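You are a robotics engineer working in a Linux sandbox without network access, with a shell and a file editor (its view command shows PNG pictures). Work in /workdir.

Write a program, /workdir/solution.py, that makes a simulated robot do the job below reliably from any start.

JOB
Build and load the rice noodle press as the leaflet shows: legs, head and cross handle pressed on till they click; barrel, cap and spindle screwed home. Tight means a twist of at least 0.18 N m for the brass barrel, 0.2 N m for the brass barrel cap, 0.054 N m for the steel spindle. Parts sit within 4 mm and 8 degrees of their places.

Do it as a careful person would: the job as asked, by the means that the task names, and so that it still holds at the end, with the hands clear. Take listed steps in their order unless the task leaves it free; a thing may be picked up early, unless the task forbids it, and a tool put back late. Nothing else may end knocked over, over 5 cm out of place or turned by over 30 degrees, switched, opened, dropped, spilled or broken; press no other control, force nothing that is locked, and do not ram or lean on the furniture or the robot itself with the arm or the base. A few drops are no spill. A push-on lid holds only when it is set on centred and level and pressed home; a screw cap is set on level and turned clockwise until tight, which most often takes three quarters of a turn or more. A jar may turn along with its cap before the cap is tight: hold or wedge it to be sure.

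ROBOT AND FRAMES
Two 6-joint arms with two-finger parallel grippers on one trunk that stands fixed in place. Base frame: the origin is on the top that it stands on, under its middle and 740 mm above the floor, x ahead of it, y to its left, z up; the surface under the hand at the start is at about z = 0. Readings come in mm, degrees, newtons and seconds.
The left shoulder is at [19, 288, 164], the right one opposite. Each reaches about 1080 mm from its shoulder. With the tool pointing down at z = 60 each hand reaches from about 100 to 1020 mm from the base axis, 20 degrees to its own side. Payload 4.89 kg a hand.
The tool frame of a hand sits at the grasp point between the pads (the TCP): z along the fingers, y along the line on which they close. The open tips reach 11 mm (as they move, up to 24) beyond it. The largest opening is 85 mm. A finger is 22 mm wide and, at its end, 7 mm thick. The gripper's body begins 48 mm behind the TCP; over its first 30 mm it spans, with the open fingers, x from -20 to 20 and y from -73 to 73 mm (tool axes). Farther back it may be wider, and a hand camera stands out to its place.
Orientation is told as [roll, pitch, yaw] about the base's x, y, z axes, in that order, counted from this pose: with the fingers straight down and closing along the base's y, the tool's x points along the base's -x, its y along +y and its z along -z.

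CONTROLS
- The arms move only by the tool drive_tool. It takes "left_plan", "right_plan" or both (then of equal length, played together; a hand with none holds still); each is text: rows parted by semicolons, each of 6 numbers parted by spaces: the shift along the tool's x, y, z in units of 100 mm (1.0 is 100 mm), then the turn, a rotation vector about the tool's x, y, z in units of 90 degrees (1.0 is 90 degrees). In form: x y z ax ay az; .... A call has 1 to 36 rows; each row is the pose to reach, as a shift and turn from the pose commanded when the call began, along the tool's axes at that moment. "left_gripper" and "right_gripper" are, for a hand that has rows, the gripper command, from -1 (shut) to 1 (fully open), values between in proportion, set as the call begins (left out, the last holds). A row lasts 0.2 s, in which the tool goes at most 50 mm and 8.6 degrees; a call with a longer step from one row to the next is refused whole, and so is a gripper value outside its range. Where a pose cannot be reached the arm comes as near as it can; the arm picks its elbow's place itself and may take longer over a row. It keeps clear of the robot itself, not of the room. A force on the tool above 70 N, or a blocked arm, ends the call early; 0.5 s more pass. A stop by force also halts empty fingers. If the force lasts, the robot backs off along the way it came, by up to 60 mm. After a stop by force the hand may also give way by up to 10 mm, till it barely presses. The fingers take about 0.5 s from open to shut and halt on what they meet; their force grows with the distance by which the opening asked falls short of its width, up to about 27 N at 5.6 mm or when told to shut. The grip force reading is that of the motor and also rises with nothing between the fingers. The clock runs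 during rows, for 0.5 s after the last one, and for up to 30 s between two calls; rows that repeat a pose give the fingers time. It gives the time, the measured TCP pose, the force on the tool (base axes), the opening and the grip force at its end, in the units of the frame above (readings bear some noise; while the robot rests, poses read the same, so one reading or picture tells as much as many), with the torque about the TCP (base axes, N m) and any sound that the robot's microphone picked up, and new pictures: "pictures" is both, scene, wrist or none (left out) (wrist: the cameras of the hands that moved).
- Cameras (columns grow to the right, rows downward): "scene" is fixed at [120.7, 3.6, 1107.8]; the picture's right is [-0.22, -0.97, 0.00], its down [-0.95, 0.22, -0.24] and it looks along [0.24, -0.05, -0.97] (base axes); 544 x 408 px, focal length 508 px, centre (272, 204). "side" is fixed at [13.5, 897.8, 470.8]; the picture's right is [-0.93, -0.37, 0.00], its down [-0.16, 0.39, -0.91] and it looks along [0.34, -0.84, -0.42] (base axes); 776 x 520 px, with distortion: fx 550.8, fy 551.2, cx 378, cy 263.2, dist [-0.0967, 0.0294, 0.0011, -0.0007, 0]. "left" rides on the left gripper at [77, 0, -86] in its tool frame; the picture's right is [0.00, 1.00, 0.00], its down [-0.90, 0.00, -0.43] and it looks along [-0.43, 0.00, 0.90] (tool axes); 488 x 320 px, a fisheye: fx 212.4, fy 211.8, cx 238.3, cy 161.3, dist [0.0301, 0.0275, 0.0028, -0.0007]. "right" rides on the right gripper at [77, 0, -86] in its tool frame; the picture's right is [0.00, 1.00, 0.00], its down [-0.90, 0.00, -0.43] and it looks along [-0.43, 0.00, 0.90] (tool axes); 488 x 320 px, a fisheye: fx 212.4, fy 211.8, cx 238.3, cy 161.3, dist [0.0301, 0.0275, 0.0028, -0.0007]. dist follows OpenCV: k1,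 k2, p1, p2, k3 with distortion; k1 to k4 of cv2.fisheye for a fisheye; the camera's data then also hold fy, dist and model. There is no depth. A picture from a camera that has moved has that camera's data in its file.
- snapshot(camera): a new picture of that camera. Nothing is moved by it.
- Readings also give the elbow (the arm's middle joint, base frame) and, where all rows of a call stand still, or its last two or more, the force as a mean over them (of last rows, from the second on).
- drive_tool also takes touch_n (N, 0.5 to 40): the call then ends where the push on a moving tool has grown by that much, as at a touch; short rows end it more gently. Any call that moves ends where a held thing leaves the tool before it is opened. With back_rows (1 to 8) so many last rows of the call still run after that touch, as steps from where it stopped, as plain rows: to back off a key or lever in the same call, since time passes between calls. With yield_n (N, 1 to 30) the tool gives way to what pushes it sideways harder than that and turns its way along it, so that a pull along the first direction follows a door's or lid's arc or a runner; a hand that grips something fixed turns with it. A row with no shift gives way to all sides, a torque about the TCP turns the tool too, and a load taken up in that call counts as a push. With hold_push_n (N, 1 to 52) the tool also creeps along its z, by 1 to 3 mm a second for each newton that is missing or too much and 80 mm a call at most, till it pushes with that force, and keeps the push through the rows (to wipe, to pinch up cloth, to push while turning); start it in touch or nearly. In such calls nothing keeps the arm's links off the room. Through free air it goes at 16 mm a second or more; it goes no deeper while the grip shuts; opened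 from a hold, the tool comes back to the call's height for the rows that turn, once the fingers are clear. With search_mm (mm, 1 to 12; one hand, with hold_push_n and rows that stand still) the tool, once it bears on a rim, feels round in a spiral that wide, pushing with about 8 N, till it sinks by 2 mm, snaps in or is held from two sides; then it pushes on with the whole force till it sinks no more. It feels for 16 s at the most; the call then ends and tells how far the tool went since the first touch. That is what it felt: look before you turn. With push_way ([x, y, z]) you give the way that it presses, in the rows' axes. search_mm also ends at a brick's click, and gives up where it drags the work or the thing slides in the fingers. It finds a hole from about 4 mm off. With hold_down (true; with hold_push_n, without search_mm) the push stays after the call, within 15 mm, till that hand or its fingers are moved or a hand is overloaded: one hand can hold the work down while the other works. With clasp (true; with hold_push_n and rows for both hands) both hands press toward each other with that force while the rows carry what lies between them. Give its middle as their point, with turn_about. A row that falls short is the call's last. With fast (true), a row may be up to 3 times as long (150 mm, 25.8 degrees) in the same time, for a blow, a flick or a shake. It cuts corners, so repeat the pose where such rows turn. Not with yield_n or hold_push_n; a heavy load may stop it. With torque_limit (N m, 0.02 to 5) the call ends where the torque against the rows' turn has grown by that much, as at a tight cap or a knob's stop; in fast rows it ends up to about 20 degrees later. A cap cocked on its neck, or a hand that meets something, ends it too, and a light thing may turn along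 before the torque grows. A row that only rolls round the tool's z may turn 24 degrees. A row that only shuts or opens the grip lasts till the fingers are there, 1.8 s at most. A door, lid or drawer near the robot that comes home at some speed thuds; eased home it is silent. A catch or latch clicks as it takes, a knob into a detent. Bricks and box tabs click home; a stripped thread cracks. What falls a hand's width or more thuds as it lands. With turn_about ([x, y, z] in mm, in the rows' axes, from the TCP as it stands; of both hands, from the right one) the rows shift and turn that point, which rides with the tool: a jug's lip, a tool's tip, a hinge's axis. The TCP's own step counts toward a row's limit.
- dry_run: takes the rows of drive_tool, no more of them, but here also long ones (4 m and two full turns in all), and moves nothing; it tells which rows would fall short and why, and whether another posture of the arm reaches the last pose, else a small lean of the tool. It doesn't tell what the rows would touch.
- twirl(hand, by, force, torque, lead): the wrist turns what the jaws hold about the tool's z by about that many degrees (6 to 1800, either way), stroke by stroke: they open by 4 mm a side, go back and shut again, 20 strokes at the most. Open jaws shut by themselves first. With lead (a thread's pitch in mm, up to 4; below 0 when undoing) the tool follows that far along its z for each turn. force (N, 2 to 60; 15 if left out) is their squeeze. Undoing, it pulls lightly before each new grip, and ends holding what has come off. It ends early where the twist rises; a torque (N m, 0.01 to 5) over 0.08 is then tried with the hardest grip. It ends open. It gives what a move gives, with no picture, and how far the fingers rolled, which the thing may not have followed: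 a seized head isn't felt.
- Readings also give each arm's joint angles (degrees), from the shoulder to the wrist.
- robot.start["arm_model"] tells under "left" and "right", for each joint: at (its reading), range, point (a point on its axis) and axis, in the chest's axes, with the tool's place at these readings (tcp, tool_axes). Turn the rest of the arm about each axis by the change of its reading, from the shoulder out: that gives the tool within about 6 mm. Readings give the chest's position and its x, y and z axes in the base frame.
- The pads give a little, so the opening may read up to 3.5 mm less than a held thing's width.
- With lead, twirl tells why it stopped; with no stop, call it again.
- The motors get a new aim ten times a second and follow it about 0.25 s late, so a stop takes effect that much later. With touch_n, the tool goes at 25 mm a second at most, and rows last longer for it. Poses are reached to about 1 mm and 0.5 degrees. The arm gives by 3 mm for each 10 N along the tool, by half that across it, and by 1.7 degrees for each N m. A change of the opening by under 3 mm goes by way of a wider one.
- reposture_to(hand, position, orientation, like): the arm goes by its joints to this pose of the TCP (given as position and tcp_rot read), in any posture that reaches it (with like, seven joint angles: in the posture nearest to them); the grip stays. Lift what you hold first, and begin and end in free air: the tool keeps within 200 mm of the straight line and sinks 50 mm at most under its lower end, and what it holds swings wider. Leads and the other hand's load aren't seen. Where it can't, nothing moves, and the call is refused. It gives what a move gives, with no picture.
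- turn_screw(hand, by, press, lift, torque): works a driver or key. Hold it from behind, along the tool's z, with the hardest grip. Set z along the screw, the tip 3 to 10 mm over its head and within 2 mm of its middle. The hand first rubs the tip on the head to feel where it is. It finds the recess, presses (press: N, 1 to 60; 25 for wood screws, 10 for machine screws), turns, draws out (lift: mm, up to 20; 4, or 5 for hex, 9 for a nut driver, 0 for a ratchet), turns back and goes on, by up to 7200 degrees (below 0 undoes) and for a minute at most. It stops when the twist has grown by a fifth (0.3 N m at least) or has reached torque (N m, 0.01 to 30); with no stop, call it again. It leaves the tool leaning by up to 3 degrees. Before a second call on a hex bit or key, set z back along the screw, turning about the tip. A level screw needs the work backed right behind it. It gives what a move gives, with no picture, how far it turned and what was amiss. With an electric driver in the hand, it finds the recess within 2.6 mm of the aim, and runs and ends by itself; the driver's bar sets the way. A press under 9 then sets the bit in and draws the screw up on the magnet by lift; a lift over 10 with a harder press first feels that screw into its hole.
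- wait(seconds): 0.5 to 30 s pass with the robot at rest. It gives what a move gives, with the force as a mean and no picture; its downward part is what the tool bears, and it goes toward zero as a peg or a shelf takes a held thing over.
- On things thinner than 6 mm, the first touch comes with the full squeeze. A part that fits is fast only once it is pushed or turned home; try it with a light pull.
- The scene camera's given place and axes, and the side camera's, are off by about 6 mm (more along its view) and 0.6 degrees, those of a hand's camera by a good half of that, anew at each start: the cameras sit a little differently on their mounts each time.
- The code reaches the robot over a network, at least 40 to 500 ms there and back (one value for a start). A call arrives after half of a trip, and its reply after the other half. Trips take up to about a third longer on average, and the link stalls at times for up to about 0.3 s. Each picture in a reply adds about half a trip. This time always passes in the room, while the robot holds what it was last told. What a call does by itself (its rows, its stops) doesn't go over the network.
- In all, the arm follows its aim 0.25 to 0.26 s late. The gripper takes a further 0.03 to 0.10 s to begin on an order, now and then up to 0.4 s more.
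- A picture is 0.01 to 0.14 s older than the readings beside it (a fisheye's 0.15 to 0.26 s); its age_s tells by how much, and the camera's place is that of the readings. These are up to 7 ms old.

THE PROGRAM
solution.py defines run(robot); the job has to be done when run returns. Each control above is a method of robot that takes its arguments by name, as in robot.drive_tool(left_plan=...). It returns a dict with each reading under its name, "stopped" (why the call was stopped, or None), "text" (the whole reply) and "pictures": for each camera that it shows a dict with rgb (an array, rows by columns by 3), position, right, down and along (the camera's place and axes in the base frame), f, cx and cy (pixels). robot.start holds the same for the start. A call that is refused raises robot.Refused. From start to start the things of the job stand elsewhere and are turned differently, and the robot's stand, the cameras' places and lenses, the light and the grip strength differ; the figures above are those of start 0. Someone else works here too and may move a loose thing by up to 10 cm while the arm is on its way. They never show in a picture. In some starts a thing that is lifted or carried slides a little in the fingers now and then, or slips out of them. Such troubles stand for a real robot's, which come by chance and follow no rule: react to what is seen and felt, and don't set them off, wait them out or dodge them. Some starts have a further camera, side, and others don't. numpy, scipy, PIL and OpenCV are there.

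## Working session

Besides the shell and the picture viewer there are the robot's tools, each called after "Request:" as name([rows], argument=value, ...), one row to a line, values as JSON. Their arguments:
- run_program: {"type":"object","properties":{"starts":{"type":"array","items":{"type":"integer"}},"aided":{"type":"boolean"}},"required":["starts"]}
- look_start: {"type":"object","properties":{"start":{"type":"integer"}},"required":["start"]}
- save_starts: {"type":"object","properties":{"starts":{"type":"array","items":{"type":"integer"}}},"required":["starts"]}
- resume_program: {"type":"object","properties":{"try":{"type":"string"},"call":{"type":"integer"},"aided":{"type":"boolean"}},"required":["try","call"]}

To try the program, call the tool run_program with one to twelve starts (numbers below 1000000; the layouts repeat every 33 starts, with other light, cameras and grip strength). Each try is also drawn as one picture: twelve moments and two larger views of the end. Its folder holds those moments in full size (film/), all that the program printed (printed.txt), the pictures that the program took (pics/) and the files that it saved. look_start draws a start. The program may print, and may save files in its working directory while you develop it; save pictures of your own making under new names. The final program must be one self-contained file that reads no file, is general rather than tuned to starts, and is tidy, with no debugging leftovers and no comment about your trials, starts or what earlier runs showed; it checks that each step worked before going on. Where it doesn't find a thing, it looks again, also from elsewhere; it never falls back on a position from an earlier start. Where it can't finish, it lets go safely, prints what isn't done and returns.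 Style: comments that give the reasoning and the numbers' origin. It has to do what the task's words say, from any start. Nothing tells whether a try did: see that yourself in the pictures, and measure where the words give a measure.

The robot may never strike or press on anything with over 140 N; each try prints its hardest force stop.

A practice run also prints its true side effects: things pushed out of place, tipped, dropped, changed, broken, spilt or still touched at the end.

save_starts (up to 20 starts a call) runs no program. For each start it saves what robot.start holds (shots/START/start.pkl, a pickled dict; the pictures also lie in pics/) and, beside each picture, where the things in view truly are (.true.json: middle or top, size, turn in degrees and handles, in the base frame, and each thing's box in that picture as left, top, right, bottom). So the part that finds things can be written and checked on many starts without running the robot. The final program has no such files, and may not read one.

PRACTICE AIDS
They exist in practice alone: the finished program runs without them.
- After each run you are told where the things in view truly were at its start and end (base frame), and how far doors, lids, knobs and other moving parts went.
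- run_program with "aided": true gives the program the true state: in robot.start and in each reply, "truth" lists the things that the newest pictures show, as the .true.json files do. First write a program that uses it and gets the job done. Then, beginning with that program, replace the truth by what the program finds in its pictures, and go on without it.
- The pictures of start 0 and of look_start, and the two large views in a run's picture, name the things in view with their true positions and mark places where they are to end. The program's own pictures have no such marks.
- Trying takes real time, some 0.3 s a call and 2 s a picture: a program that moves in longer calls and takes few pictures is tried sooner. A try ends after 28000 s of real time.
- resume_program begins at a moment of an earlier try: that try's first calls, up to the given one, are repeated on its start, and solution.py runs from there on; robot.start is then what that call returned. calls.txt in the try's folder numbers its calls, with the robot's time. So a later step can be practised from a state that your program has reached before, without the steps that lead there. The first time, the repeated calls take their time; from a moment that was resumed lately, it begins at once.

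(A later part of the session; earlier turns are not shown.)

Request:
run_program(starts=[100,101,102,103,104,105,106,108,109,111,47,63], aided=true)

```text
start 100: the program ran to its end; ended at 2085 s after 813 calls; force stops 8, the hardest at 86 N; side effects: none; picture: runs/036_start100/film.png
truly, at the start (base frame, mm): noodle press base middle [312.0, -130.0, 11.0], turned -81.0 degrees; noodle dish middle [333.0, 71.0, 21.0], turned -54.0 degrees; pierced brass disc middle [238.0, -300.0, 23.0], turned -90.0 degrees; rice dough roll middle [179.0, -369.0, 17.0], turned -176.0 degrees; wooden piston middle [189.0, -481.0, 21.0], turned 35.0 degrees; steel leg middle [427.0, 215.0, 50.0], turned -91.0 degrees; steel leg middle [426.0, 145.0, 50.0], turned -91.0 degrees; steel leg middle [425.0, 75.0, 50.0], turned -91.0 degrees; three-armed press head middle [170.0, 89.0, 17.0], turned -173.0 degrees; brass barrel middle [392.0, -502.0, 46.0], turned 102.0 degrees; brass barrel cap middle [412.0, -337.0, 23.0], turned -115.0 degrees; steel spindle middle [464.0, -506.0, 32.0], turned -32.0 degrees; cross handle middle [323.0, -445.0, 27.0], turned -90.0 degrees; noodle press leaflet middle [614.0, -111.0, 133.0], turned -92.0 degrees; press frame board middle [336.0, 166.0, 12.0], turned -91.0 degrees; press barrel board middle [328.0, -390.0, 17.0], turned -90.0 degrees
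truly, at the end (base frame, mm): noodle press base middle [313.0, -130.0, 11.0], turned -82.0 degrees; noodle dish middle [333.0, 71.0, 21.0], turned -54.0 degrees; pierced brass disc middle [394.0, -116.0, 25.0], turned -140.0 degrees; rice dough roll middle [179.0, -369.0, 17.0], turned -176.0 degrees; wooden piston middle [189.0, -481.0, 21.0], turned 35.0 degrees; steel leg middle [286.0, -197.0, 47.0], turned -125.0 degrees; steel leg middle [269.0, -74.0, 47.0], turned -103.0 degrees; steel leg middle [433.0, -171.0, 11.0], turned -113.0 degrees; three-armed press head middle [380.0, -123.0, 32.0], turned 118.0 degrees; brass barrel middle [405.0, -110.0, 60.0], turned 102.0 degrees; brass barrel cap middle [415.0, -105.0, 94.0], turned -146.0 degrees; steel spindle middle [421.0, -101.0, 115.0], turned -8.0 degrees; cross handle middle [328.0, -95.0, 30.0], turned -43.0 degrees

start 101: the program ran to its end; ended at 928 s after 462 calls; force stops 0; side effects: none; picture: runs/036_start101/film.png
truly, at the start (base frame, mm): noodle press base middle [301.0, 38.0, 11.0], turned -92.0 degrees; noodle dish middle [207.0, 272.0, 20.0], turned 136.0 degrees; pierced brass disc middle [241.0, -160.0, 23.0], turned -88.0 degrees; rice dough roll middle [174.0, -353.0, 17.0], turned 84.0 degrees; wooden piston middle [416.0, -333.0, 25.0], turned 21.0 degrees; steel leg middle [426.0, 368.0, 50.0], turned -88.0 degrees; steel leg middle [429.0, 298.0, 50.0], turned -88.0 degrees; steel leg middle [432.0, 228.0, 50.0], turned -88.0 degrees; three-armed press head middle [257.0, 454.0, 24.0], turned -33.0 degrees; brass barrel middle [148.0, -178.0, 34.0], turned -122.0 degrees; brass barrel cap middle [259.0, -243.0, 23.0], turned -150.0 degrees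; steel spindle middle [468.0, -67.0, 32.0], turned 51.0 degrees; cross handle middle [332.0, -301.0, 27.0], turned -88.0 degrees; noodle press leaflet middle [637.0, 38.0, 133.0], turned -84.0 degrees; press barrel board middle [335.0, -246.0, 17.0], turned -88.0 degrees; press frame board middle [339.0, 314.0, 12.0], turned -88.0 degrees
truly, at the end (base frame, mm): noodle press base middle [301.0, 38.0, 11.0], turned -92.0 degrees; noodle dish middle [207.0, 272.0, 20.0], turned 136.0 degrees; pierced brass disc middle [301.0, 37.0, 83.0], turned -81.0 degrees; rice dough roll middle [174.0, -353.0, 17.0], turned 84.0 degrees; wooden piston middle [416.0, -333.0, 25.0], turned 21.0 degrees; steel leg middle [264.0, -24.0, 47.0], turned -128.0 degrees; steel leg middle [267.0, 101.0, 47.0], turned -107.0 degrees; steel leg middle [373.0, 36.0, 47.0], turned -97.0 degrees; three-armed press head middle [319.0, 37.0, 85.0], turned -91.0 degrees; brass barrel middle [301.0, 38.0, 120.0], turned -141.0 degrees; brass barrel cap middle [301.0, 38.0, 156.0], turned -122.0 degrees; steel spindle middle [301.0, 38.0, 179.0], turned 71.0 degrees; cross handle middle [301.0, 38.0, 209.0], turned -85.0 degrees
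Not done: the left arm finds no free way. Not yet in the press: dish, dough, piston.

start 102: the program ran to its end; ended at 1859 s after 793 calls; force stops 0; side effects: none; picture: runs/036_start102/film.png
truly, at the start (base frame, mm): noodle press base middle [245.0, 78.0, 11.0], turned -83.0 degrees; noodle dish middle [179.0, 287.0, 21.0], turned -118.0 degrees; pierced brass disc middle [189.0, -96.0, 23.0], turned -95.0 degrees; rice dough roll middle [331.0, -321.0, 29.0], turned 55.0 degrees; wooden piston middle [159.0, -324.0, 21.0], turned 3.0 degrees; steel leg middle [361.0, 413.0, 50.0], turned -95.0 degrees; steel leg middle [354.0, 344.0, 50.0], turned -95.0 degrees; steel leg middle [347.0, 274.0, 50.0], turned -95.0 degrees; three-armed press head middle [230.0, 455.0, 24.0], turned 33.0 degrees; brass barrel middle [373.0, -171.0, 46.0], turned 88.0 degrees; brass barrel cap middle [166.0, -218.0, 23.0], turned -126.0 degrees; steel spindle middle [418.0, -23.0, 32.0], turned -5.0 degrees; cross handle middle [261.0, -248.0, 27.0], turned -95.0 degrees; noodle press leaflet middle [569.0, 51.0, 133.0], turned -89.0 degrees; press barrel board middle [270.0, -193.0, 17.0], turned -95.0 degrees
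truly, at the end (base frame, mm): noodle press base middle [242.0, 79.0, 11.0], turned -81.0 degrees; noodle dish middle [179.0, 287.0, 21.0], turned -118.0 degrees; pierced brass disc middle [242.0, 82.0, 84.0], turned -95.0 degrees; rice dough roll middle [331.0, -321.0, 29.0], turned 55.0 degrees; wooden piston middle [159.0, -324.0, 21.0], turned 3.0 degrees; steel leg middle [216.0, 12.0, 47.0], turned -156.0 degrees; steel leg middle [197.0, 136.0, 47.0], turned -127.0 degrees; steel leg middle [316.0, 83.0, 48.0], turned -103.0 degrees; three-armed press head middle [230.0, 94.0, 85.0], turned 40.0 degrees; brass barrel middle [241.0, 80.0, 121.0], turned 96.0 degrees; brass barrel cap middle [240.0, 80.0, 157.0], turned -116.0 degrees; steel spindle middle [240.0, 80.0, 179.0], turned 4.0 degrees; cross handle middle [239.0, 80.0, 210.0], turned -141.0 degrees

start 103: the program ran to its end; ended at 996 s after 482 calls; force stops 0; side effects: none; picture: runs/036_start103/film.png
truly, at the start (base frame, mm): noodle press base middle [317.0, 46.0, 11.0], turned -89.0 degrees; noodle dish middle [207.0, 218.0, 21.0], turned 111.0 degrees; pierced brass disc middle [238.0, -150.0, 23.0], turned -90.0 degrees; rice dough roll middle [207.0, -207.0, 29.0], turned -178.0 degrees; wooden piston middle [500.0, -236.0, 13.0], turned -86.0 degrees; steel leg middle [418.0, 360.0, 50.0], turned -90.0 degrees; steel leg middle [418.0, 290.0, 50.0], turned -90.0 degrees; steel leg middle [418.0, 220.0, 50.0], turned -90.0 degrees; three-armed press head middle [297.0, 443.0, 24.0], turned -93.0 degrees; brass barrel middle [409.0, -365.0, 46.0], turned 131.0 degrees; brass barrel cap middle [151.0, -312.0, 11.0], turned -57.0 degrees; steel spindle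 middle [477.0, -140.0, 32.0], turned -24.0 degrees; cross handle middle [323.0, -295.0, 27.0], turned -90.0 degrees; noodle press leaflet middle [604.0, 140.0, 133.0], turned -97.0 degrees; press barrel board middle [328.0, -240.0, 17.0], turned -90.0 degrees; press frame board middle [328.0, 310.0, 12.0], turned -90.0 degrees
truly, at the end (base frame, mm): noodle press base middle [317.0, 46.0, 11.0], turned -89.0 degrees; noodle dish middle [207.0, 218.0, 21.0], turned 111.0 degrees; pierced brass disc middle [318.0, 45.0, 83.0], turned -95.0 degrees; rice dough roll middle [207.0, -207.0, 29.0], turned -178.0 degrees; wooden piston middle [500.0, -236.0, 13.0], turned -86.0 degrees; steel leg middle [282.0, -17.0, 47.0], turned -128.0 degrees; steel leg middle [281.0, 108.0, 47.0], turned -105.0 degrees; steel leg middle [389.0, 47.0, 47.0], turned -98.0 degrees; three-armed press head middle [335.0, 46.0, 85.0], turned -90.0 degrees; brass barrel middle [317.0, 46.0, 120.0], turned 159.0 degrees; brass barrel cap middle [317.0, 46.0, 156.0], turned 121.0 degrees; steel spindle middle [317.0, 46.0, 179.0], turned -23.0 degrees; cross handle middle [318.0, 46.0, 210.0], turned -87.0 degrees
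Not done: the right arm finds no free way. Not yet in the press: dish, dough, piston.

start 104: the program ran to its end; ended at 931 s after 412 calls; force stops 0; side effects: none; picture: runs/036_start104/film.png
truly, at the start (base frame, mm): noodle press base middle [337.0, 11.0, 11.0], turned -94.0 degrees; noodle dish middle [224.0, 236.0, 19.0], turned 142.0 degrees; pierced brass disc middle [237.0, -189.0, 23.0], turned -81.0 degrees; rice dough roll middle [214.0, -425.0, 17.0], turned -106.0 degrees; wooden piston middle [421.0, -152.0, 25.0], turned -24.0 degrees; steel leg middle [451.0, 382.0, 50.0], turned -89.0 degrees; steel leg middle [452.0, 312.0, 50.0], turned -89.0 degrees; steel leg middle [454.0, 242.0, 50.0], turned -89.0 degrees; three-armed press head middle [233.0, 459.0, 24.0], turned 118.0 degrees; brass barrel middle [507.0, -281.0, 34.0], turned 115.0 degrees; brass barrel cap middle [345.0, -428.0, 11.0], turned 103.0 degrees; steel spindle middle [147.0, -149.0, 32.0], turned 80.0 degrees; cross handle middle [344.0, -318.0, 27.0], turned -81.0 degrees; noodle press leaflet middle [648.0, 19.0, 133.0], turned -88.0 degrees; press barrel board middle [340.0, -263.0, 17.0], turned -81.0 degrees; press frame board middle [362.0, 330.0, 12.0], turned -89.0 degrees
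truly, at the end (base frame, mm): noodle press base middle [336.0, 11.0, 11.0], turned -95.0 degrees; noodle dish middle [224.0, 236.0, 19.0], turned 142.0 degrees; pierced brass disc middle [337.0, 11.0, 83.0], turned -77.0 degrees; rice dough roll middle [214.0, -425.0, 17.0], turned -106.0 degrees; wooden piston middle [421.0, -152.0, 25.0], turned -24.0 degrees; steel leg middle [295.0, -48.0, 47.0], turned -129.0 degrees; steel leg middle [306.0, 76.0, 47.0], turned -113.0 degrees; steel leg middle [408.0, 5.0, 47.0], turned -115.0 degrees; three-armed press head middle [326.0, -3.0, 85.0], turned 145.0 degrees; brass barrel middle [336.0, 11.0, 120.0], turned 121.0 degrees; brass barrel cap middle [336.0, 11.0, 156.0], turned -158.0 degrees; steel spindle middle [336.0, 11.0, 179.0], turned 105.0 degrees; cross handle middle [336.0, 11.0, 209.0], turned -95.0 degrees
Not done: the left arm finds no free way. Not yet in the press: dish, dough, piston.

start 105: the program ran to its end; ended at 1105 s after 473 calls; force stops 0; side effects: none; picture: runs/036_start105/film.png
truly, at the start (base frame, mm): noodle press base middle [347.0, 20.0, 11.0], turned -88.0 degrees; noodle dish middle [220.0, 227.0, 21.0], turned 21.0 degrees; pierced brass disc middle [252.0, -174.0, 23.0], turned -86.0 degrees; rice dough roll middle [502.0, -287.0, 17.0], turned 137.0 degrees; wooden piston middle [270.0, -271.0, 25.0], turned 88.0 degrees; steel leg middle [427.0, 357.0, 50.0], turned -88.0 degrees; steel leg middle [430.0, 287.0, 50.0], turned -88.0 degrees; steel leg middle [432.0, 217.0, 50.0], turned -88.0 degrees; three-armed press head middle [228.0, 406.0, 24.0], turned 89.0 degrees; brass barrel middle [338.0, -209.0, 46.0], turned 45.0 degrees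; brass barrel cap middle [305.0, -429.0, 11.0], turned -57.0 degrees; steel spindle middle [210.0, -246.0, 32.0], turned 59.0 degrees; cross handle middle [346.0, -313.0, 27.0], turned -86.0 degrees; noodle press leaflet middle [636.0, 89.0, 133.0], turned -91.0 degrees; press frame board middle [339.0, 304.0, 12.0], turned -88.0 degrees; press barrel board middle [348.0, -258.0, 17.0], turned -86.0 degrees
truly, at the end (base frame, mm): noodle press base middle [348.0, 20.0, 11.0], turned -89.0 degrees; noodle dish middle [220.0, 227.0, 21.0], turned 21.0 degrees; rice dough roll middle [502.0, -287.0, 17.0], turned 137.0 degrees; wooden piston middle [270.0, -271.0, 25.0], turned 88.0 degrees; steel leg middle [313.0, -43.0, 47.0], turned -126.0 degrees; steel leg middle [310.0, 81.0, 47.0], turned -108.0 degrees; steel leg middle [420.0, 22.0, 47.0], turned -101.0 degrees; three-armed press head middle [339.0, 4.0, 85.0], turned 151.0 degrees; brass barrel middle [348.0, 20.0, 120.0], turned 43.0 degrees; brass barrel cap middle [348.0, 20.0, 156.0], turned -37.0 degrees; steel spindle middle [348.0, 20.0, 179.0], turned 61.0 degrees; cross handle middle [347.0, 20.0, 210.0], turned -92.0 degrees
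Not done: the left arm finds no free way. Not yet in the press: dish, dough, piston.

start 106: the program ran to its end; ended at 1891 s after 777 calls; force stops 0; side effects: none; picture: runs/036_start106/film.png
truly, at the start (base frame, mm): noodle press base middle [275.0, 28.0, 11.0], turned -97.0 degrees; noodle dish middle [90.0, 225.0, 9.0], turned -95.0 degrees; pierced brass disc middle [193.0, -171.0, 23.0], turned -83.0 degrees; rice dough roll middle [403.0, -224.0, 29.0], turned 148.0 degrees; wooden piston middle [257.0, -169.0, 25.0], turned 86.0 degrees; steel leg middle [375.0, 358.0, 50.0], turned -91.0 degrees; steel leg middle [374.0, 288.0, 50.0], turned -91.0 degrees; steel leg middle [373.0, 218.0, 50.0], turned -91.0 degrees; three-armed press head middle [278.0, 471.0, 24.0], turned 3.0 degrees; brass barrel middle [91.0, -302.0, 34.0], turned -92.0 degrees; brass barrel cap middle [100.0, -148.0, 11.0], turned -92.0 degrees; steel spindle middle [336.0, -263.0, 44.0], turned -7.0 degrees; cross handle middle [295.0, -304.0, 27.0], turned -83.0 degrees; noodle press leaflet middle [569.0, 27.0, 133.0], turned -88.0 degrees; press barrel board middle [293.0, -249.0, 17.0], turned -83.0 degrees
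truly, at the end (base frame, mm): noodle press base middle [275.0, 28.0, 11.0], turned -97.0 degrees; noodle dish middle [90.0, 225.0, 9.0], turned -95.0 degrees; pierced brass disc middle [275.0, 27.0, 83.0], turned -77.0 degrees; rice dough roll middle [402.0, -224.0, 29.0], turned 148.0 degrees; wooden piston middle [342.0, -155.0, 25.0], turned 90.0 degrees; steel leg middle [347.0, 19.0, 47.0], turned -140.0 degrees; steel leg middle [232.0, -29.0, 47.0], turned -134.0 degrees; steel leg middle [247.0, 94.0, 47.0], turned -119.0 degrees; three-armed press head middle [268.0, 45.0, 85.0], turned 23.0 degrees; brass barrel middle [275.0, 28.0, 120.0], turned -120.0 degrees; brass barrel cap middle [275.0, 28.0, 156.0], turned -41.0 degrees; steel spindle middle [275.0, 28.0, 179.0], turned 16.0 degrees; cross handle middle [275.0, -34.0, 21.0], turned 115.0 degrees

start 108: the program ran to its end; ended at 955 s after 472 calls; force stops 0; side effects: none; picture: runs/036_start108/film.png
truly, at the start (base frame, mm): noodle press base middle [299.0, 25.0, 11.0], turned -86.0 degrees; noodle dish middle [243.0, 217.0, 21.0], turned 123.0 degrees; pierced brass disc middle [240.0, -138.0, 23.0], turned -90.0 degrees; rice dough roll middle [340.0, -189.0, 29.0], turned 66.0 degrees; wooden piston middle [168.0, -250.0, 13.0], turned 53.0 degrees; steel leg middle [445.0, 373.0, 50.0], turned -87.0 degrees; steel leg middle [449.0, 303.0, 50.0], turned -87.0 degrees; steel leg middle [452.0, 233.0, 50.0], turned -87.0 degrees; three-armed press head middle [244.0, 405.0, 24.0], turned -127.0 degrees; brass barrel middle [148.0, -159.0, 34.0], turned 149.0 degrees; brass barrel cap middle [254.0, -310.0, 23.0], turned 113.0 degrees; steel spindle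 middle [170.0, -322.0, 32.0], turned -85.0 degrees; cross handle middle [324.0, -283.0, 27.0], turned -90.0 degrees; noodle press leaflet middle [646.0, -1.0, 133.0], turned -87.0 degrees; press frame board middle [358.0, 318.0, 12.0], turned -87.0 degrees; press barrel board middle [330.0, -228.0, 17.0], turned -90.0 degrees
truly, at the end (base frame, mm): noodle press base middle [299.0, 25.0, 11.0], turned -86.0 degrees; noodle dish middle [243.0, 217.0, 21.0], turned 123.0 degrees; pierced brass disc middle [299.0, 25.0, 83.0], turned -86.0 degrees; rice dough roll middle [340.0, -189.0, 29.0], turned 66.0 degrees; wooden piston middle [168.0, -250.0, 13.0], turned 53.0 degrees; steel leg middle [267.0, -40.0, 47.0], turned -125.0 degrees; steel leg middle [259.0, 85.0, 47.0], turned -102.0 degrees; steel leg middle [371.0, 30.0, 47.0], turned -98.0 degrees; three-armed press head middle [317.0, 26.0, 85.0], turned -87.0 degrees; brass barrel middle [299.0, 25.0, 120.0], turned 178.0 degrees; brass barrel cap middle [299.0, 25.0, 156.0], turned 117.0 degrees; steel spindle middle [299.0, 25.0, 179.0], turned -82.0 degrees; cross handle middle [299.0, 25.0, 209.0], turned -146.0 degrees
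Not done: the right arm finds no free way. Not yet in the press: dish, dough, piston.

start 109: the program ran to its end; ended at 1463 s after 610 calls; force stops 0; side effects: none; picture: runs/036_start109/film.png
truly, at the start (base frame, mm): noodle press base middle [323.0, 17.0, 11.0], turned -100.0 degrees; noodle dish middle [179.0, 275.0, 17.0], turned 170.0 degrees; pierced brass disc middle [238.0, -150.0, 23.0], turned -90.0 degrees; rice dough roll middle [317.0, -178.0, 29.0], turned 63.0 degrees; wooden piston middle [187.0, -251.0, 21.0], turned -38.0 degrees; steel leg middle [421.0, 356.0, 50.0], turned -93.0 degrees; steel leg middle [417.0, 286.0, 50.0], turned -93.0 degrees; steel leg middle [413.0, 216.0, 50.0], turned -93.0 degrees; three-armed press head middle [302.0, 431.0, 24.0], turned 56.0 degrees; brass barrel middle [449.0, -183.0, 46.0], turned 28.0 degrees; brass barrel cap middle [417.0, -337.0, 23.0], turned 91.0 degrees; steel spindle middle [208.0, -395.0, 32.0], turned 169.0 degrees; cross handle middle [323.0, -295.0, 27.0], turned -90.0 degrees; noodle press leaflet middle [645.0, 43.0, 133.0], turned -86.0 degrees; press barrel board middle [328.0, -240.0, 17.0], turned -90.0 degrees; press frame board middle [328.0, 311.0, 12.0], turned -93.0 degrees
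truly, at the end (base frame, mm): noodle press base middle [323.0, 17.0, 11.0], turned -101.0 degrees; noodle dish middle [179.0, 275.0, 17.0], turned 170.0 degrees; pierced brass disc middle [323.0, 18.0, 83.0], turned -90.0 degrees; rice dough roll middle [317.0, -178.0, 29.0], turned 63.0 degrees; wooden piston middle [187.0, -251.0, 21.0], turned -38.0 degrees; steel leg middle [394.0, 4.0, 47.0], turned -106.0 degrees; steel leg middle [276.0, -38.0, 47.0], turned -132.0 degrees; steel leg middle [299.0, 85.0, 47.0], turned -92.0 degrees; three-armed press head middle [317.0, 34.0, 85.0], turned 20.0 degrees; brass barrel middle [323.0, 17.0, 120.0], turned 29.0 degrees; brass barrel cap middle [323.0, 17.0, 156.0], turned 96.0 degrees; steel spindle middle [323.0, 17.0, 179.0], turned 179.0 degrees; cross handle middle [327.0, 123.0, 18.0], turned 95.0 degrees
Not done: the right arm finds no free way. Not yet in the press: dish, dough, piston.

start 111: the program ran to its end; ended at 1930 s after 738 calls; force stops 0; side effects: none; picture: runs/036_start111/film.png
truly, at the start (base frame, mm): noodle press base middle [300.0, -78.0, 11.0], turned -94.0 degrees; noodle dish middle [280.0, 278.0, 21.0], turned 90.0 degrees; pierced brass disc middle [252.0, -237.0, 23.0], turned -89.0 degrees; rice dough roll middle [337.0, -285.0, 29.0], turned -115.0 degrees; wooden piston middle [219.0, -447.0, 25.0], turned -43.0 degrees; steel leg middle [429.0, 270.0, 50.0], turned -95.0 degrees; steel leg middle [423.0, 200.0, 50.0], turned -95.0 degrees; steel leg middle [417.0, 130.0, 50.0], turned -95.0 degrees; three-armed press head middle [133.0, 205.0, 15.0], turned 91.0 degrees; brass barrel middle [503.0, -340.0, 34.0], turned 66.0 degrees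; brass barrel cap middle [156.0, -244.0, 11.0], turned 175.0 degrees; steel spindle middle [341.0, -227.0, 44.0], turned -140.0 degrees; cross handle middle [339.0, -381.0, 27.0], turned -89.0 degrees; noodle press leaflet middle [621.0, -29.0, 133.0], turned -99.0 degrees; press barrel board middle [343.0, -326.0, 17.0], turned -89.0 degrees; press frame board middle [335.0, 228.0, 12.0], turned -95.0 degrees
truly, at the end (base frame, mm): noodle press base middle [300.0, -78.0, 11.0], turned -95.0 degrees; noodle dish middle [280.0, 278.0, 21.0], turned 90.0 degrees; pierced brass disc middle [301.0, -78.0, 83.0], turned -77.0 degrees; rice dough roll middle [337.0, -285.0, 29.0], turned -115.0 degrees; wooden piston middle [219.0, -447.0, 25.0], turned -43.0 degrees; steel leg middle [372.0, -84.0, 47.0], turned -123.0 degrees; steel leg middle [260.0, -138.0, 47.0], turned -127.0 degrees; steel leg middle [269.0, -13.0, 47.0], turned -97.0 degrees; three-armed press head middle [290.0, -93.0, 85.0], turned 145.0 degrees; brass barrel middle [300.0, -78.0, 120.0], turned 59.0 degrees; brass barrel cap middle [300.0, -78.0, 156.0], turned 161.0 degrees; steel spindle middle [300.0, -78.0, 179.0], turned -164.0 degrees; cross handle middle [300.0, -78.0, 210.0], turned -97.0 degrees

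start 47: the program ran to its end; ended at 1816 s after 763 calls; force stops 0; side effects: none; picture: runs/036_start47/film.png
truly, at the start (base frame, mm): noodle press base middle [282.0, 21.0, 11.0], turned -90.0 degrees; noodle dish middle [313.0, 212.0, 21.0], turned 106.0 degrees; pierced brass disc middle [238.0, -150.0, 23.0], turned -90.0 degrees; rice dough roll middle [165.0, -141.0, 17.0], turned -93.0 degrees; wooden piston middle [211.0, -384.0, 20.0], turned 34.0 degrees; steel leg middle [418.0, 360.0, 50.0], turned -90.0 degrees; steel leg middle [418.0, 290.0, 50.0], turned -90.0 degrees; steel leg middle [418.0, 220.0, 50.0], turned -90.0 degrees; three-armed press head middle [281.0, 379.0, 24.0], turned 37.0 degrees; brass barrel middle [220.0, -277.0, 46.0], turned 99.0 degrees; brass barrel cap middle [439.0, -378.0, 19.0], turned -18.0 degrees; steel spindle middle [384.0, -243.0, 44.0], turned -169.0 degrees; cross handle middle [323.0, -295.0, 27.0], turned -90.0 degrees; noodle press leaflet middle [622.0, -40.0, 133.0], turned -86.0 degrees; press barrel board middle [328.0, -240.0, 17.0], turned -90.0 degrees; press frame board middle [328.0, 310.0, 12.0], turned -90.0 degrees
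truly, at the end (base frame, mm): noodle press base middle [282.0, 21.0, 11.0], turned -90.0 degrees; noodle dish middle [313.0, 212.0, 21.0], turned 106.0 degrees; pierced brass disc middle [282.0, 20.0, 83.0], turned -90.0 degrees; rice dough roll middle [165.0, -141.0, 17.0], turned -93.0 degrees; wooden piston middle [211.0, -384.0, 20.0], turned 34.0 degrees; steel leg middle [354.0, 20.0, 47.0], turned -118.0 degrees; steel leg middle [246.0, -41.0, 47.0], turned -132.0 degrees; steel leg middle [246.0, 83.0, 47.0], turned -104.0 degrees; three-armed press head middle [273.0, 36.0, 85.0], turned 30.0 degrees; brass barrel middle [282.0, 21.0, 120.0], turned 80.0 degrees; brass barrel cap middle [282.0, 21.0, 156.0], turned 97.0 degrees; steel spindle middle [282.0, 21.0, 179.0], turned -139.0 degrees; cross handle middle [127.0, 5.0, 8.0], turned -172.0 degrees

start 63: the program ran to its end; ended at 1370 s after 586 calls; force stops 0; side effects: none; picture: runs/036_start63/film.png
truly, at the start (base frame, mm): noodle press base middle [288.0, 35.0, 11.0], turned -90.0 degrees; noodle dish middle [325.0, 210.0, 21.0], turned -132.0 degrees; pierced brass disc middle [239.0, -152.0, 23.0], turned -89.0 degrees; rice dough roll middle [442.0, -203.0, 29.0], turned 159.0 degrees; wooden piston middle [479.0, -321.0, 19.0], turned 84.0 degrees; steel leg middle [427.0, 349.0, 50.0], turned -94.0 degrees; steel leg middle [423.0, 279.0, 50.0], turned -94.0 degrees; steel leg middle [418.0, 209.0, 50.0], turned -94.0 degrees; three-armed press head middle [294.0, 442.0, 24.0], turned 137.0 degrees; brass barrel middle [220.0, -400.0, 39.0], turned 4.0 degrees; brass barrel cap middle [152.0, -272.0, 11.0], turned 92.0 degrees; steel spindle middle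 [474.0, -139.0, 32.0], turned 104.0 degrees; cross handle middle [327.0, -296.0, 27.0], turned -89.0 degrees; noodle press leaflet middle [625.0, 62.0, 133.0], turned -95.0 degrees; press barrel board middle [331.0, -240.0, 17.0], turned -89.0 degrees; press frame board middle [334.0, 305.0, 12.0], turned -94.0 degrees
truly, at the end (base frame, mm): noodle press base middle [288.0, 35.0, 11.0], turned -90.0 degrees; noodle dish middle [325.0, 209.0, 21.0], turned -132.0 degrees; pierced brass disc middle [289.0, 35.0, 83.0], turned -90.0 degrees; rice dough roll middle [442.0, -203.0, 29.0], turned 159.0 degrees; wooden piston middle [479.0, -321.0, 19.0], turned 84.0 degrees; steel leg middle [252.0, -27.0, 47.0], turned -129.0 degrees; steel leg middle [252.0, 98.0, 47.0], turned -123.0 degrees; steel leg middle [360.0, 35.0, 47.0], turned -104.0 degrees; three-armed press head middle [279.0, 20.0, 85.0], turned 149.0 degrees; brass barrel middle [288.0, 35.0, 120.0], turned 1.0 degrees; brass barrel cap middle [288.0, 35.0, 156.0], turned 91.0 degrees; steel spindle middle [288.0, 35.0, 179.0], turned 119.0 degrees; cross handle middle [288.0, 35.0, 210.0], turned -96.0 degrees
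Not done: the left arm finds no free way. Not yet in the press: dish, dough, piston.
```

```bash
cd /workdir; for s in 100 101 102 103 104 105 106 108 109 111 47 63; do echo "== $s"; grep -h "TRIAL\|!!\|RAISE\|seated handle" runs/036_start$s/notes.txt | sed 's/TRIAL//; s/; the commanded.*//' | cut -c1-170 | head -22; done
```

```text
== 100
[417|868] seated handle err[ 1.8 -1.5 -0.7] tilt 1/0 calls 1 clicked 5
[417|868]  F from 5 =5
[422|881]  E from 5 c7[~]=5: =5
[422|881] RAISE the right arm finds no free way
[428|897]  O from 5 r2[~]=5: =5
[433|912]  F from 5 t2[~]=5: =5
[433|912] RAISE the right arm finds no free way
[458|985]  E from 5 c2[~]=5: =5 check -' ---+-+-+~-+' ++-~+ =4
[501|1110]  O from 4 r4[~]=4: --~++ . . ---~++' ++' =5 check . . - =4
[560|1296]  F from 4 r7[~-]=1: .' .' . .' .' .' .' +' + .' ~-' .' =2
[629|1506]  E from 2 r7[-~]free=1: .' +' . .' .' .' .' .' . .' .' .' =2
[630|1510] !! ['heard: thud']
[667|1620] !! ['stopped in row 4 (right hand): the held thing left the tool
[668|1622] !! ['stopped in row 4 (right hand): the held thing left the tool
[689|1690]  O from 2 t2[-~]=1: . + + .' .' .' . . . .' .' .' =3
[742|1861]  F from 3 t7[-~]free=2: .' -' + -' .' .' .' +' + .' .' .' =3
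[742|1861] RAISE the right arm finds no free way
[812|2079]  E from 3 c4[-~]free=2: .' +' - .' .' .' .' ~-' + .' .' .' =2
== 101
[397|748] seated handle err[ 2.3 -0.2 -1.4] tilt 0/0 calls 1 clicked 3
[428|832]  E from 3 + .' .' +' =5 check . .' .' =5
[433|846]  O from 5 t7[~]=5: =5
[440|861]  F from 5 t4[~]=5: =5
[445|874]  E from 5 r2[~]=5: =5
[452|893]  O from 5 r4[~]=5: =5
[459|916]  F from 5 c4[~]=5: =5
[461|918] RAISE the left arm finds no free way
== 102
[407|770] seated handle err[ 2.  -1.  -2.1] tilt 0/0 calls 1 clicked 4
[459|910]  O from 4 - . . .' .' .' + . . .' +----+~+' ++' =5
[465|931]  F from 5 t2[~]=5: =5
[465|931] RAISE the right arm finds no free way
[488|996]  E from 5 c2[+~-+]=2: ++' -~+' ---+~+-' +++' =5
[507|1046]  O from 5 r2[~]=5: =5 check . . . =5
[562|1204]  F from 5 t2[~]=1: .' . .' .' .' +~-' .' . .' .' .' .' =1
[622|1370]  E from 1 r4[~]=1: .' . .' +~-' .' .' +~-' . .' .' .' .' =1
[681|1536]  O from 2 t7[+~]=2: -+-~+ . -~+ .' -' .' . . + -' .' .' =1
[734|1692]  F from 1 c4[~]=1: .' . .' .' .' .' .' . .' .' .' .' =1
[792|1854]  E from 1 t4[+~]=2: +-' . -' .' .' .' .' . .' .' .' .' =1
== 103
[367|674] seated handle err[ 2.5 -1.  -1.2] tilt 0/0 calls 1 clicked 3
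[384|718]  O from 3 -~++ . . +' =5
[402|772]  F from 5 c4[~]=5: =5 check - .' .' =4
[425|830]  E from 4 c4[~]=4: + =5 check . ----+++~--' +' =3
[479|983]  O from 3 r2[~]=3: . . . +' .' .' . . . .' .' .' =4
[481|986] RAISE the right arm finds no free way
== 104
[378|821] seated handle err[ 0.4  0.1 -0.9] tilt 0/0 calls 1 clicked 5
[390|861]  E from 5 =5 check . .' .' =5
[409|918]  O from 5 t2[~]=5: =5 check . - . =4
[411|921] RAISE the left arm finds no free way
== 105
[417|914] seated handle err[ 2.4 -0.7 -1.7] tilt 1/0 calls 1 clicked 5
[417|914]  O from 5 =5
[470|1090]  F from 5 t7[+~+-]=3: ---~++ +' .' +' .' .' . .' .' .' .' .' =4
[473|1104] RAISE the left arm finds no free way
== 106
[140|301] !! ['stopped in row 5 (right hand): the held thing left the tool
[140|301] RAISE the disc has slipped out of the fingers
[414|816] seated handle err[ 1.6 -0.7 -0.7] tilt 0/0 calls 1 clicked 5
[427|857]  F from 5 =5 check .' .' - =4
[490|1046]  E from 4 t4[~]=3: .' .' . +' .' .' .' .' . .' .' .' =4
[493|1055] !! ['heard: thud']
[547|1200]  O from 4 t4[~]=4: . - . .' .' .' . + . .' .' .' =4
[600|1355]  F from 4 t7[~]=4: .' .' . .' .' .' .' .' . .' .' .' =4
[663|1556]  E from 4 t2[~]=4: .' .' . .' .' .' .' .' . .' .' .' =4
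[720|1725]  O from 4 t2[~]=4: . . . .' .' .' . . . .' .' .' =4
[775|1882]  F from 4 r7[~]=4: .' .' - .' .' .' .' .' + .' .' .' =4
== 108
[147|316] !! ['stopped in row 4 (left hand): the held thing left the tool
[147|316] RAISE the barrel has slipped out of the fingers
[399|763] !! ['stopped in row 1 (right hand): the held thing left the tool
[399|763] RAISE the handle has slipped out of the fingers
[426|835] RAISE the handle is not in the fingers as it was taken
[464|928] seated handle err[ 1.  -0.3 -1.3] tilt 0/0 calls 1 clicked 5
[464|928]  F from 5 =5
[469|941]  E from 5 r7[~]=5: =5
[471|945] RAISE the right arm finds no free way
== 109
[421|878] seated handle err[ 2.4 -1.1 -1. ] tilt 0/0 calls 1 clicked 4
[467|1013]  E from 4 ---+~++' -+-' + +' =5 check ----+~+' -+~+' . =4
[486|1063]  O from 4 r4[+~]=5: =5 check ---++~-- + . =3
[541|1234]  F from 3 r2[~]=3: .' .' . +' .' ----+~++' .' .' --++ +' .' .' =4
[568|1325] !! ['heard: thud']
[606|1446]  E from 4 t7[~]=4: .' .' - .' .' .' .' .' + .' .' .' =4
[608|1448] RAISE the right arm finds no free way
== 111
[382|819] seated handle err[ 2.1 -1.6 -1.5] tilt 1/0 calls 1 clicked 5
[395|863]  F from 5 =5 check .' -' - =3
[455|1059]  E from 3 c7[~]=3: --++~+--' -++' . +' .' .' .' .' . .' .' .' =4
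[513|1235]  O from 4 c4[~]=4: - . - .' .' .' + . + .' .' .' =4
[566|1397]  F from 4 c7[~]=4: -' .' . .' .' .' +' .' . .' .' .' =4
[628|1602]  E from 4 t7[~]=4: .' .' - .' .' .' .' .' + .' .' .' =4
[681|1758]  O from 4 c7[~]=4: . . - .' .' .' . . + .' .' .' =4
[736|1922]  F from 4 r7[~]=4: -' .' . .' .' .' +' .' . .' .' .' =4
== 47
[417|805] seated handle err[ 1.5 -0.9 -1.1] tilt 0/0 calls 1 clicked 5
[417|805]  F from 5 =5
[476|973]  E from 5 t2[++~+-]=3: .' -~+' . +' .' .' .' ----++' +- ++' .' .' =4
[534|1138]  O from 4 c7[~]=4: - . . .' .' .' + . . .' .' .' =4
[590|1314]  F from 4 t7[~]=4: -' .' . .' .' .' .' .' . .' .' .' =3
[649|1484]  E from 3 c7[~]=3: .' .' . .' .' .' +' .' . .' .' .' =4
[657|1505] !! ['heard: thud']
[706|1644]  O from 4 c4[~]=4: - . . .' .' .' + . . .' .' .' =4
[761|1808]  F from 4 t2[~]=4: .' .' . .' .' .' -' .' - .' .' .' =2
== 63
[437|894] seated handle err[ 1.1 -1.  -0.8] tilt 0/0 calls 1 clicked 5
[451|931]  O from 5 =5 check - - - =2
[469|991]  F from 2 t4[~]=2: + +' +' =5
[527|1188]  E from 5 t7[++-+~--+]=3: . .' .' +' .' .' . -' .' .' .' .' =3
[583|1356]  O from 3 t4[~]=3: . + . .' .' .' . . . .' .' .' =4
[586|1370] RAISE the left arm finds no free way
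```

```bash
cd /workdir; show(){ grep "^#" runs/036_start$1/log.txt | awk -v a=$2 -v b=$3 '{n=substr($1,2)+0; if(n>=a&&n<=b) print}' | sed -E "s/; the commanded.*//; s/the force on the tool changed by as much as was asked/TOUCH/; s/ r[0-9.]+ drive//" | cut -c1-230; echo; }; show 106 414 440; show 106 488 496; show 109 564 570; show 47 653 658
```

```text
#414 t=None r3.2 snaps camera=right 
#415 t=820.4 right_plan=10r[-0.724 0.421 1.43 0.0751 0.113 -0.0696] right_gripper=-1.0 | [241.4, 102.6, 156.6] [-6.2, 10.1, 89.3] F[-0.3, -0.5, -0.5] T-0.01 w0.1 f34.7 ['head pan, tilt: [13.1, 65.6]']
#416 t=822.5 right_plan=7r[-0.0144 0.00832 0.428 -0 0 -0] | [244.9, 96.7, 113.4] [-6.2, 10.1, 89.3] F[0.1, 0.6, 0.5] T0.03 w0.1 f34.3 ['head pan, tilt: [13.1, 65.6]']
#417 t=825.6 touch_n=4.5 right_plan=20r[-0.00313 0.0229 0.14 -0 0 0] | [243.9, 96.4, 107.1] [-6.2, 10.1, 89.3] F[0.0, -0.2, 0.1] T-0.02 w0.1 f34.3 ['head pan, tilt: [13.1, 65.6]', "stopped in row 12 (right hand): TOUCH
#418 t=827.8 right_plan=8r[0.0121 -0.0204 -0.492 -0.00119 0.00284 -0.00194] | [241.0, 104.7, 155.3] [-5.9, 10.7, 89.4] F[0.0, -0.3, -0.7] T-0.01 w0.1 f34.5 ['head pan, tilt: [13.1, 65.6]']
#419 t=831.6 right_plan=11r[1.33 0.21 0.221 0.0347 -0.13 0.344] right_gripper=-1.0 | [221.2, -31.2, 156.0] [-10.4, -5.6, 60.4] F[0.0, -0.1, 1.5] T0.02 w0.1 f35.0 ['head pan, tilt: [13.1, 65.6]']
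#420 t=833.6 right_plan=7r[0.00832 0.0144 0.428 -0 -0 0] | [229.1, -30.6, 113.9] [-10.4, -5.6, 60.4] F[-0.3, -0.1, 0.6] T-0.02 w0.1 f34.7 ['head pan, tilt: [13.1, 65.6]']
#421 t=836.6 touch_n=4.5 right_plan=20r[0.0381 0.0225 0.135 0 -0 -0] | [228.0, -30.9, 107.3] [-10.4, -5.6, 60.4] F[0.7, -0.9, 1.3] T0.04 w0.1 f35.0 ['head pan, tilt: [13.1, 65.6]', "stopped in row 11 (right hand): TOUCH
#422 t=838.8 right_plan=8r[-0.0132 -0.0256 -0.489 0.00017 -0.0043 -0.00084] | [220.6, -31.2, 154.9] [-10.4, -5.7, 60.9] F[1.0, 0.0, -0.6] T-0.03 w0.1 f34.3 ['head pan, tilt: [13.1, 65.6]']
#423 t=843.8 right_plan=18r[2.46 -3.12 -3.61 -0.0698 0.121 0.664] | [292.0, -400.5, 539.4] [0.3, -0.1, 0.4] F[0.1, 0.4, -0.5] T-0.01 w0.1 f34.7 ['head pan, tilt: [13.1, 65.6]']
#424 t=850.5 left_plan=27r[-0.573 -3.81 3.84 0 -0 1.67] left_gripper=-1.0 | [345.9, 20.3, 157.0] [0.1, 0.1, -150.3] F[0.6, 0.4, -0.4] T0.0 w0.0 f34.4 ['head pan, tilt: [13.1, 65.6]']
#425 t=852.6 left_plan=7r[-0 0 0.46 0 -0 0] | [346.5, 19.0, 110.7] [0.1, 0.1, -150.2] F[0.8, 0.6, 0.4] T0.02 w0.0 f34.1 ['head pan, tilt: [13.1, 65.6]']
#426 t=855.1 touch_n=4.5 left_plan=20r[-0.00234 -0.0237 0.14 -0 0 0] | [346.0, 19.4, 106.6] [0.1, 0.1, -150.2] F[-0.5, -0.5, 0.3] T-0.01 w0.0 f34.7 ['head pan, tilt: [13.1, 65.6]', 'heard: pop', "stopped in row 9 (left hand): TOUC
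#427 t=857.3 left_plan=8r[0.0121 0.00826 -0.498 0.00111 -0.00111 -0.00222] | [347.2, 19.8, 156.4] [0.1, 0.1, -150.2] F[-0.5, 0.3, 0.3] T0.03 w0.0 f34.8 ['head pan, tilt: [13.1, 65.6]']
#428 t=863.5 left_plan=15r[-0.789 -1.18 0.104 -0 0 -0.667] left_gripper=-1.0 | [220.5, 81.8, 146.8] [0.0, -0.1, -90.0] F[0.0, 0.3, -0.7] T-0.01 w0.0 f34.7 ['head pan, tilt: [13.1, 65.6]', 'heard: pop, pop, snap']
#429 t=865.6 left_plan=7r[-0 0 0.46 -0 -0 0] | [219.6, 82.1, 99.7] [0.0, -0.1, -90.0] F[-0.1, -0.4, 0.2] T0.03 w0.0 f34.6 ['head pan, tilt: [13.1, 65.6]']
#430 t=869.2 touch_n=4 left_plan=20r[0.0713 0.165 0 -0 -0 0] | [231.0, 86.3, 99.7] [-0.1, -0.1, -90.0] F[-1.7, -0.7, 0.5] T0.04 w0.0 f35.0 ['head pan, tilt: [13.1, 65.6]', "stopped in row 14 (left hand): TOUCH
#431 t=871.4 left_plan=8r[-0.0459 -0.108 -0.00249 -0.00111 0.00111 -0] | [220.3, 82.1, 100.5] [0.0, -0.1, -90.0] F[0.0, 0.0, -0.2] T0.0 w0.0 f34.0 ['head pan, tilt: [13.1, 65.6]']
#432 t=873.5 left_plan=7r[0 0 -0.46 -0 0 0] | [219.4, 82.0, 146.0] [0.0, -0.1, -90.0] F[-1.2, 0.6, 0.3] T0.0 w0.0 f34.2 ['head pan, tilt: [13.1, 65.6]']
#433 t=877.4 left_plan=13r[0.132 0.236 -0.116 -0.0698 -0.121 -0.664] left_gripper=-1.0 | [243.6, 95.1, 158.5] [0.1, -11.8, -30.4] F[-0.2, 0.2, 0.6] T-0.01 w0.0 f34.7 ['head pan, tilt: [13.1, 65.6]']
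#434 t=879.5 left_plan=7r[0.0166 0 0.428 -0 0 0] | [249.6, 91.6, 116.4] [0.1, -11.8, -30.4] F[-1.4, 0.6, -0.4] T0.01 w0.0 f34.8 ['head pan, tilt: [13.1, 65.6]']
#435 t=882.6 touch_n=4.5 left_plan=20r[0.0492 0.012 0.133 0 0 -0] | [249.6, 92.4, 108.4] [0.1, -11.8, -30.4] F[0.6, -0.3, 0.6] T0.0 w0.0 f34.7 ['head pan, tilt: [13.1, 65.6]', "stopped in row 12 (left hand): TOUCH
#436 t=884.8 left_plan=8r[-0.0391 -0.00641 -0.494 0.00019 -0.00222 -0.00435] | [242.9, 95.0, 157.3] [0.1, -11.9, -29.9] F[-0.1, -0.1, 1.3] T0.0 w0.0 f34.3 ['head pan, tilt: [13.1, 65.6]']
#437 t=889.0 left_plan=11r[-0.495 -1.16 0.104 -0.0693 -0 -0.326] left_gripper=-1.0 | [230.0, -31.2, 158.0] [-0.3, -12.2, 0.2] F[0.3, -0.2, -0.5] T0.0 w0.0 f34.4 ['head pan, tilt: [13.1, 65.6]']
#438 t=891.1 left_plan=7r[0.0166 -0 0.428 0 0 -0] | [237.6, -30.9, 117.5] [0.1, -12.4, 0.1] F[0.0, -0.8, 1.5] T0.0 w0.0 f35.2 ['head pan, tilt: [13.1, 65.6]']
#439 t=892.1 left_plan=2r[0.00796 0.00095 0.0131 0 0 0] | [236.6, -30.8, 115.8] [0.1, -12.4, 0.0] F[-0.2, 0.4, 2.2] T0.01 w0.0 f34.4 ['head pan, tilt: [13.1, 65.6]']
#440 t=895.0 touch_n=4.5 left_plan=18r[0.0295 0.0213 0.122 0 0 0] | [235.9, -29.5, 108.7] [0.0, -12.3, 0.1] F[-0.1, 0.3, 0.1] T0.04 w0.0 f33.1 ['head pan, tilt: [13.1, 65.6]', "stopped in row 11 (left hand): TOUCH

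#488 t=1039.5 right_plan=7r[-0.0102 -0.0176 0.396 -0 -0 -0] | [251.1, 82.5, 112.3] [21.1, 11.4, -177.8] F[-0.5, -0.4, -0.3] T0.0 w0.1 f35.0 ['head pan, tilt: [13.1, 65.6]']
#489 t=1043.3 touch_n=7 right_plan=20r[-0.0379 -0.0283 0.134 0 0 -0] | [250.0, 80.9, 104.8] [21.1, 11.4, -177.8] F[-0.3, -0.7, 0.5] T0.03 w0.1 f34.2 ['head pan, tilt: [13.1, 65.6]', "stopped in row 16 (right hand): TOUCH
#490 t=1045.6 right_plan=8r[0.0329 0.0418 -0.476 0.00014 0.00343 0.00142] | [244.1, 93.3, 150.4] [21.0, 11.9, -177.8] F[0.4, 0.0, -0.2] T-0.02 w0.1 f34.2 ['head pan, tilt: [13.1, 65.6]']
#491 t=1050.0 right_plan=13r[1.3 1.11 0.0282 0.234 -0.336 0.192] right_gripper=1.0 | [367.1, -7.7, 212.7] [-0.1, -14.8, 159.8] F[0.0, 0.1, 0.2] T-0.03 w85.1 f0.1 ['head pan, tilt: [13.1, 65.6]']
#492 t=None r1.8 snaps camera=right 
#493 t=1055.1 right_plan=11r[-0.712 0.889 0.933 0.0964 0.21 -0.237] right_gripper=-1.0 | [249.7, -58.1, 142.6] [-10.5, 6.1, 179.3] F[-0.8, 0.3, 0.1] T0.0 w0.0 f34.5 ['head pan, tilt: [13.1, 65.6]', 'heard: thud']
#494 t=1057.1 right_plan=7r[-0.00832 0.0144 0.428 0 0 -0] | [253.9, -51.7, 100.5] [-10.5, 6.1, 179.3] F[-0.2, 0.1, -1.2] T0.04 w0.0 f34.5 ['head pan, tilt: [13.1, 65.6]']
#495 t=1060.1 touch_n=4 right_plan=20r[-0.145 -0.107 0.00429 0 0 -0] | [247.5, -47.0, 99.1] [-10.4, 6.1, 179.3] F[1.2, -0.8, 0.6] T-0.03 w0.0 f34.5 ['head pan, tilt: [13.1, 65.6]', "stopped in row 12 (right hand): TOUCH
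#496 t=1062.0 right_plan=6r[0.0574 0.0457 -0.00726 0.00052 -0.00176 -0.00142] | [252.1, -51.8, 99.5] [-10.5, 6.0, 179.8] F[-0.2, -0.1, 0.5] T0.01 w0.0 f34.4 ['head pan, tilt: [13.1, 65.6]']

#564 t=1311.7 right_plan=12r[-0.768 0.975 0.0587 0.261 0.0698 -0.328] right_gripper=-1.0 | [281.7, -41.5, 151.2] [-21.1, 11.8, 177.6] F[0.3, -0.4, 0.7] T0.0 w0.0 f31.9 
#565 t=1314.0 right_plan=7r[-0.0102 0.0176 0.396 -0 -0 0] | [287.9, -29.9, 112.7] [-21.1, 11.8, 177.6] F[-1.1, -0.5, -0.5] T0.0 w0.0 f32.3 
#566 t=1317.4 touch_n=4.5 right_plan=20r[-0.0394 0.0681 0.118 0 0 0] | [285.8, -29.4, 105.6] [-21.1, 11.8, 177.6] F[-0.3, 0.0, 0.4] T-0.01 w0.0 f32.0 ["stopped in row 13 (right hand): TOUCH
#567 t=1319.7 right_plan=7r[0.0356 -0.0459 -0.464 0.00031 -0.0015 -0.00185] | [281.0, -41.1, 149.2] [-21.2, 11.9, 178.1] F[0.2, -0.6, -0.6] T0.03 w0.0 f32.5 
#568 t=1325.2 right_plan=13r[0.105 -1.18 0.48 -0.458 0 -0.0487] right_gripper=-1.0 | [296.3, 85.8, 150.7] [21.0, 11.6, -177.6] F[0.2, 0.0, 0.7] T-0.01 w0.0 f32.1 ['heard: thud']
#569 t=1327.6 right_plan=7r[-0.0102 -0.0176 0.396 0 -0 -0] | [304.0, 74.1, 113.0] [21.0, 11.6, -177.6] F[-0.3, -1.1, -0.2] T-0.01 w0.0 f32.6 
#570 t=1331.0 touch_n=4.5 right_plan=20r[-0.0398 -0.0291 0.133 0 0 0] | [303.0, 71.0, 105.7] [21.0, 11.6, -177.6] F[-0.1, 0.1, 0.0] T-0.03 w0.0 f33.0 ["stopped in row 13 (right hand): TOUCH

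#653 t=1494.3 right_plan=8r[0.00658 0.114 0.0111 0.00111 0.00334 -0.00222] | [355.5, -8.5, 98.8] [0.1, -0.3, 179.8] F[-0.2, -0.2, -0.2] T0.01 w0.0 f26.4 
#654 t=1496.4 right_plan=7r[0 0 -0.46 -0 -0 0] | [355.7, -8.9, 144.2] [0.1, -0.3, 179.8] F[0.4, 0.2, -0.8] T-0.01 w0.0 f26.4 
#655 t=1502.0 right_plan=15r[-1.33 -1.35 0.0148 0 0 -0.333] right_gripper=0.03529411764705892 | [219.6, 128.4, 143.2] [0.0, -0.1, -149.9] F[0.2, -0.1, 0.4] T-0.03 w44.1 f0.0 
#656 t=1504.0 right_plan=7r[-0.00048 0.25 0.35 -0 -0 -0] | [232.5, 104.6, 107.8] [-0.1, -0.1, -149.9] F[-0.3, 0.2, -1.0] T0.01 w44.1 f0.1 
#657 t=1504.9 right_plan=1r[0.01 0.00084 -0.00443 0 0 0] | [233.2, 105.1, 107.8] [0.0, -0.1, -149.9] F[0.5, -0.1, -0.2] T-0.01 w44.1 f0.1 ['heard: thud']
#658 t=1507.3 touch_n=4.5 right_plan=20r[-0.0284 0.0143 0.144 0 -0 0] | [235.0, 104.7, 104.9] [0.0, -0.1, -149.9] F[0.1, -0.8, 1.5] T0.02 w44.8 f0.1 ['heard: pop', "stopped in row 9 (right hand): TOUCH
```

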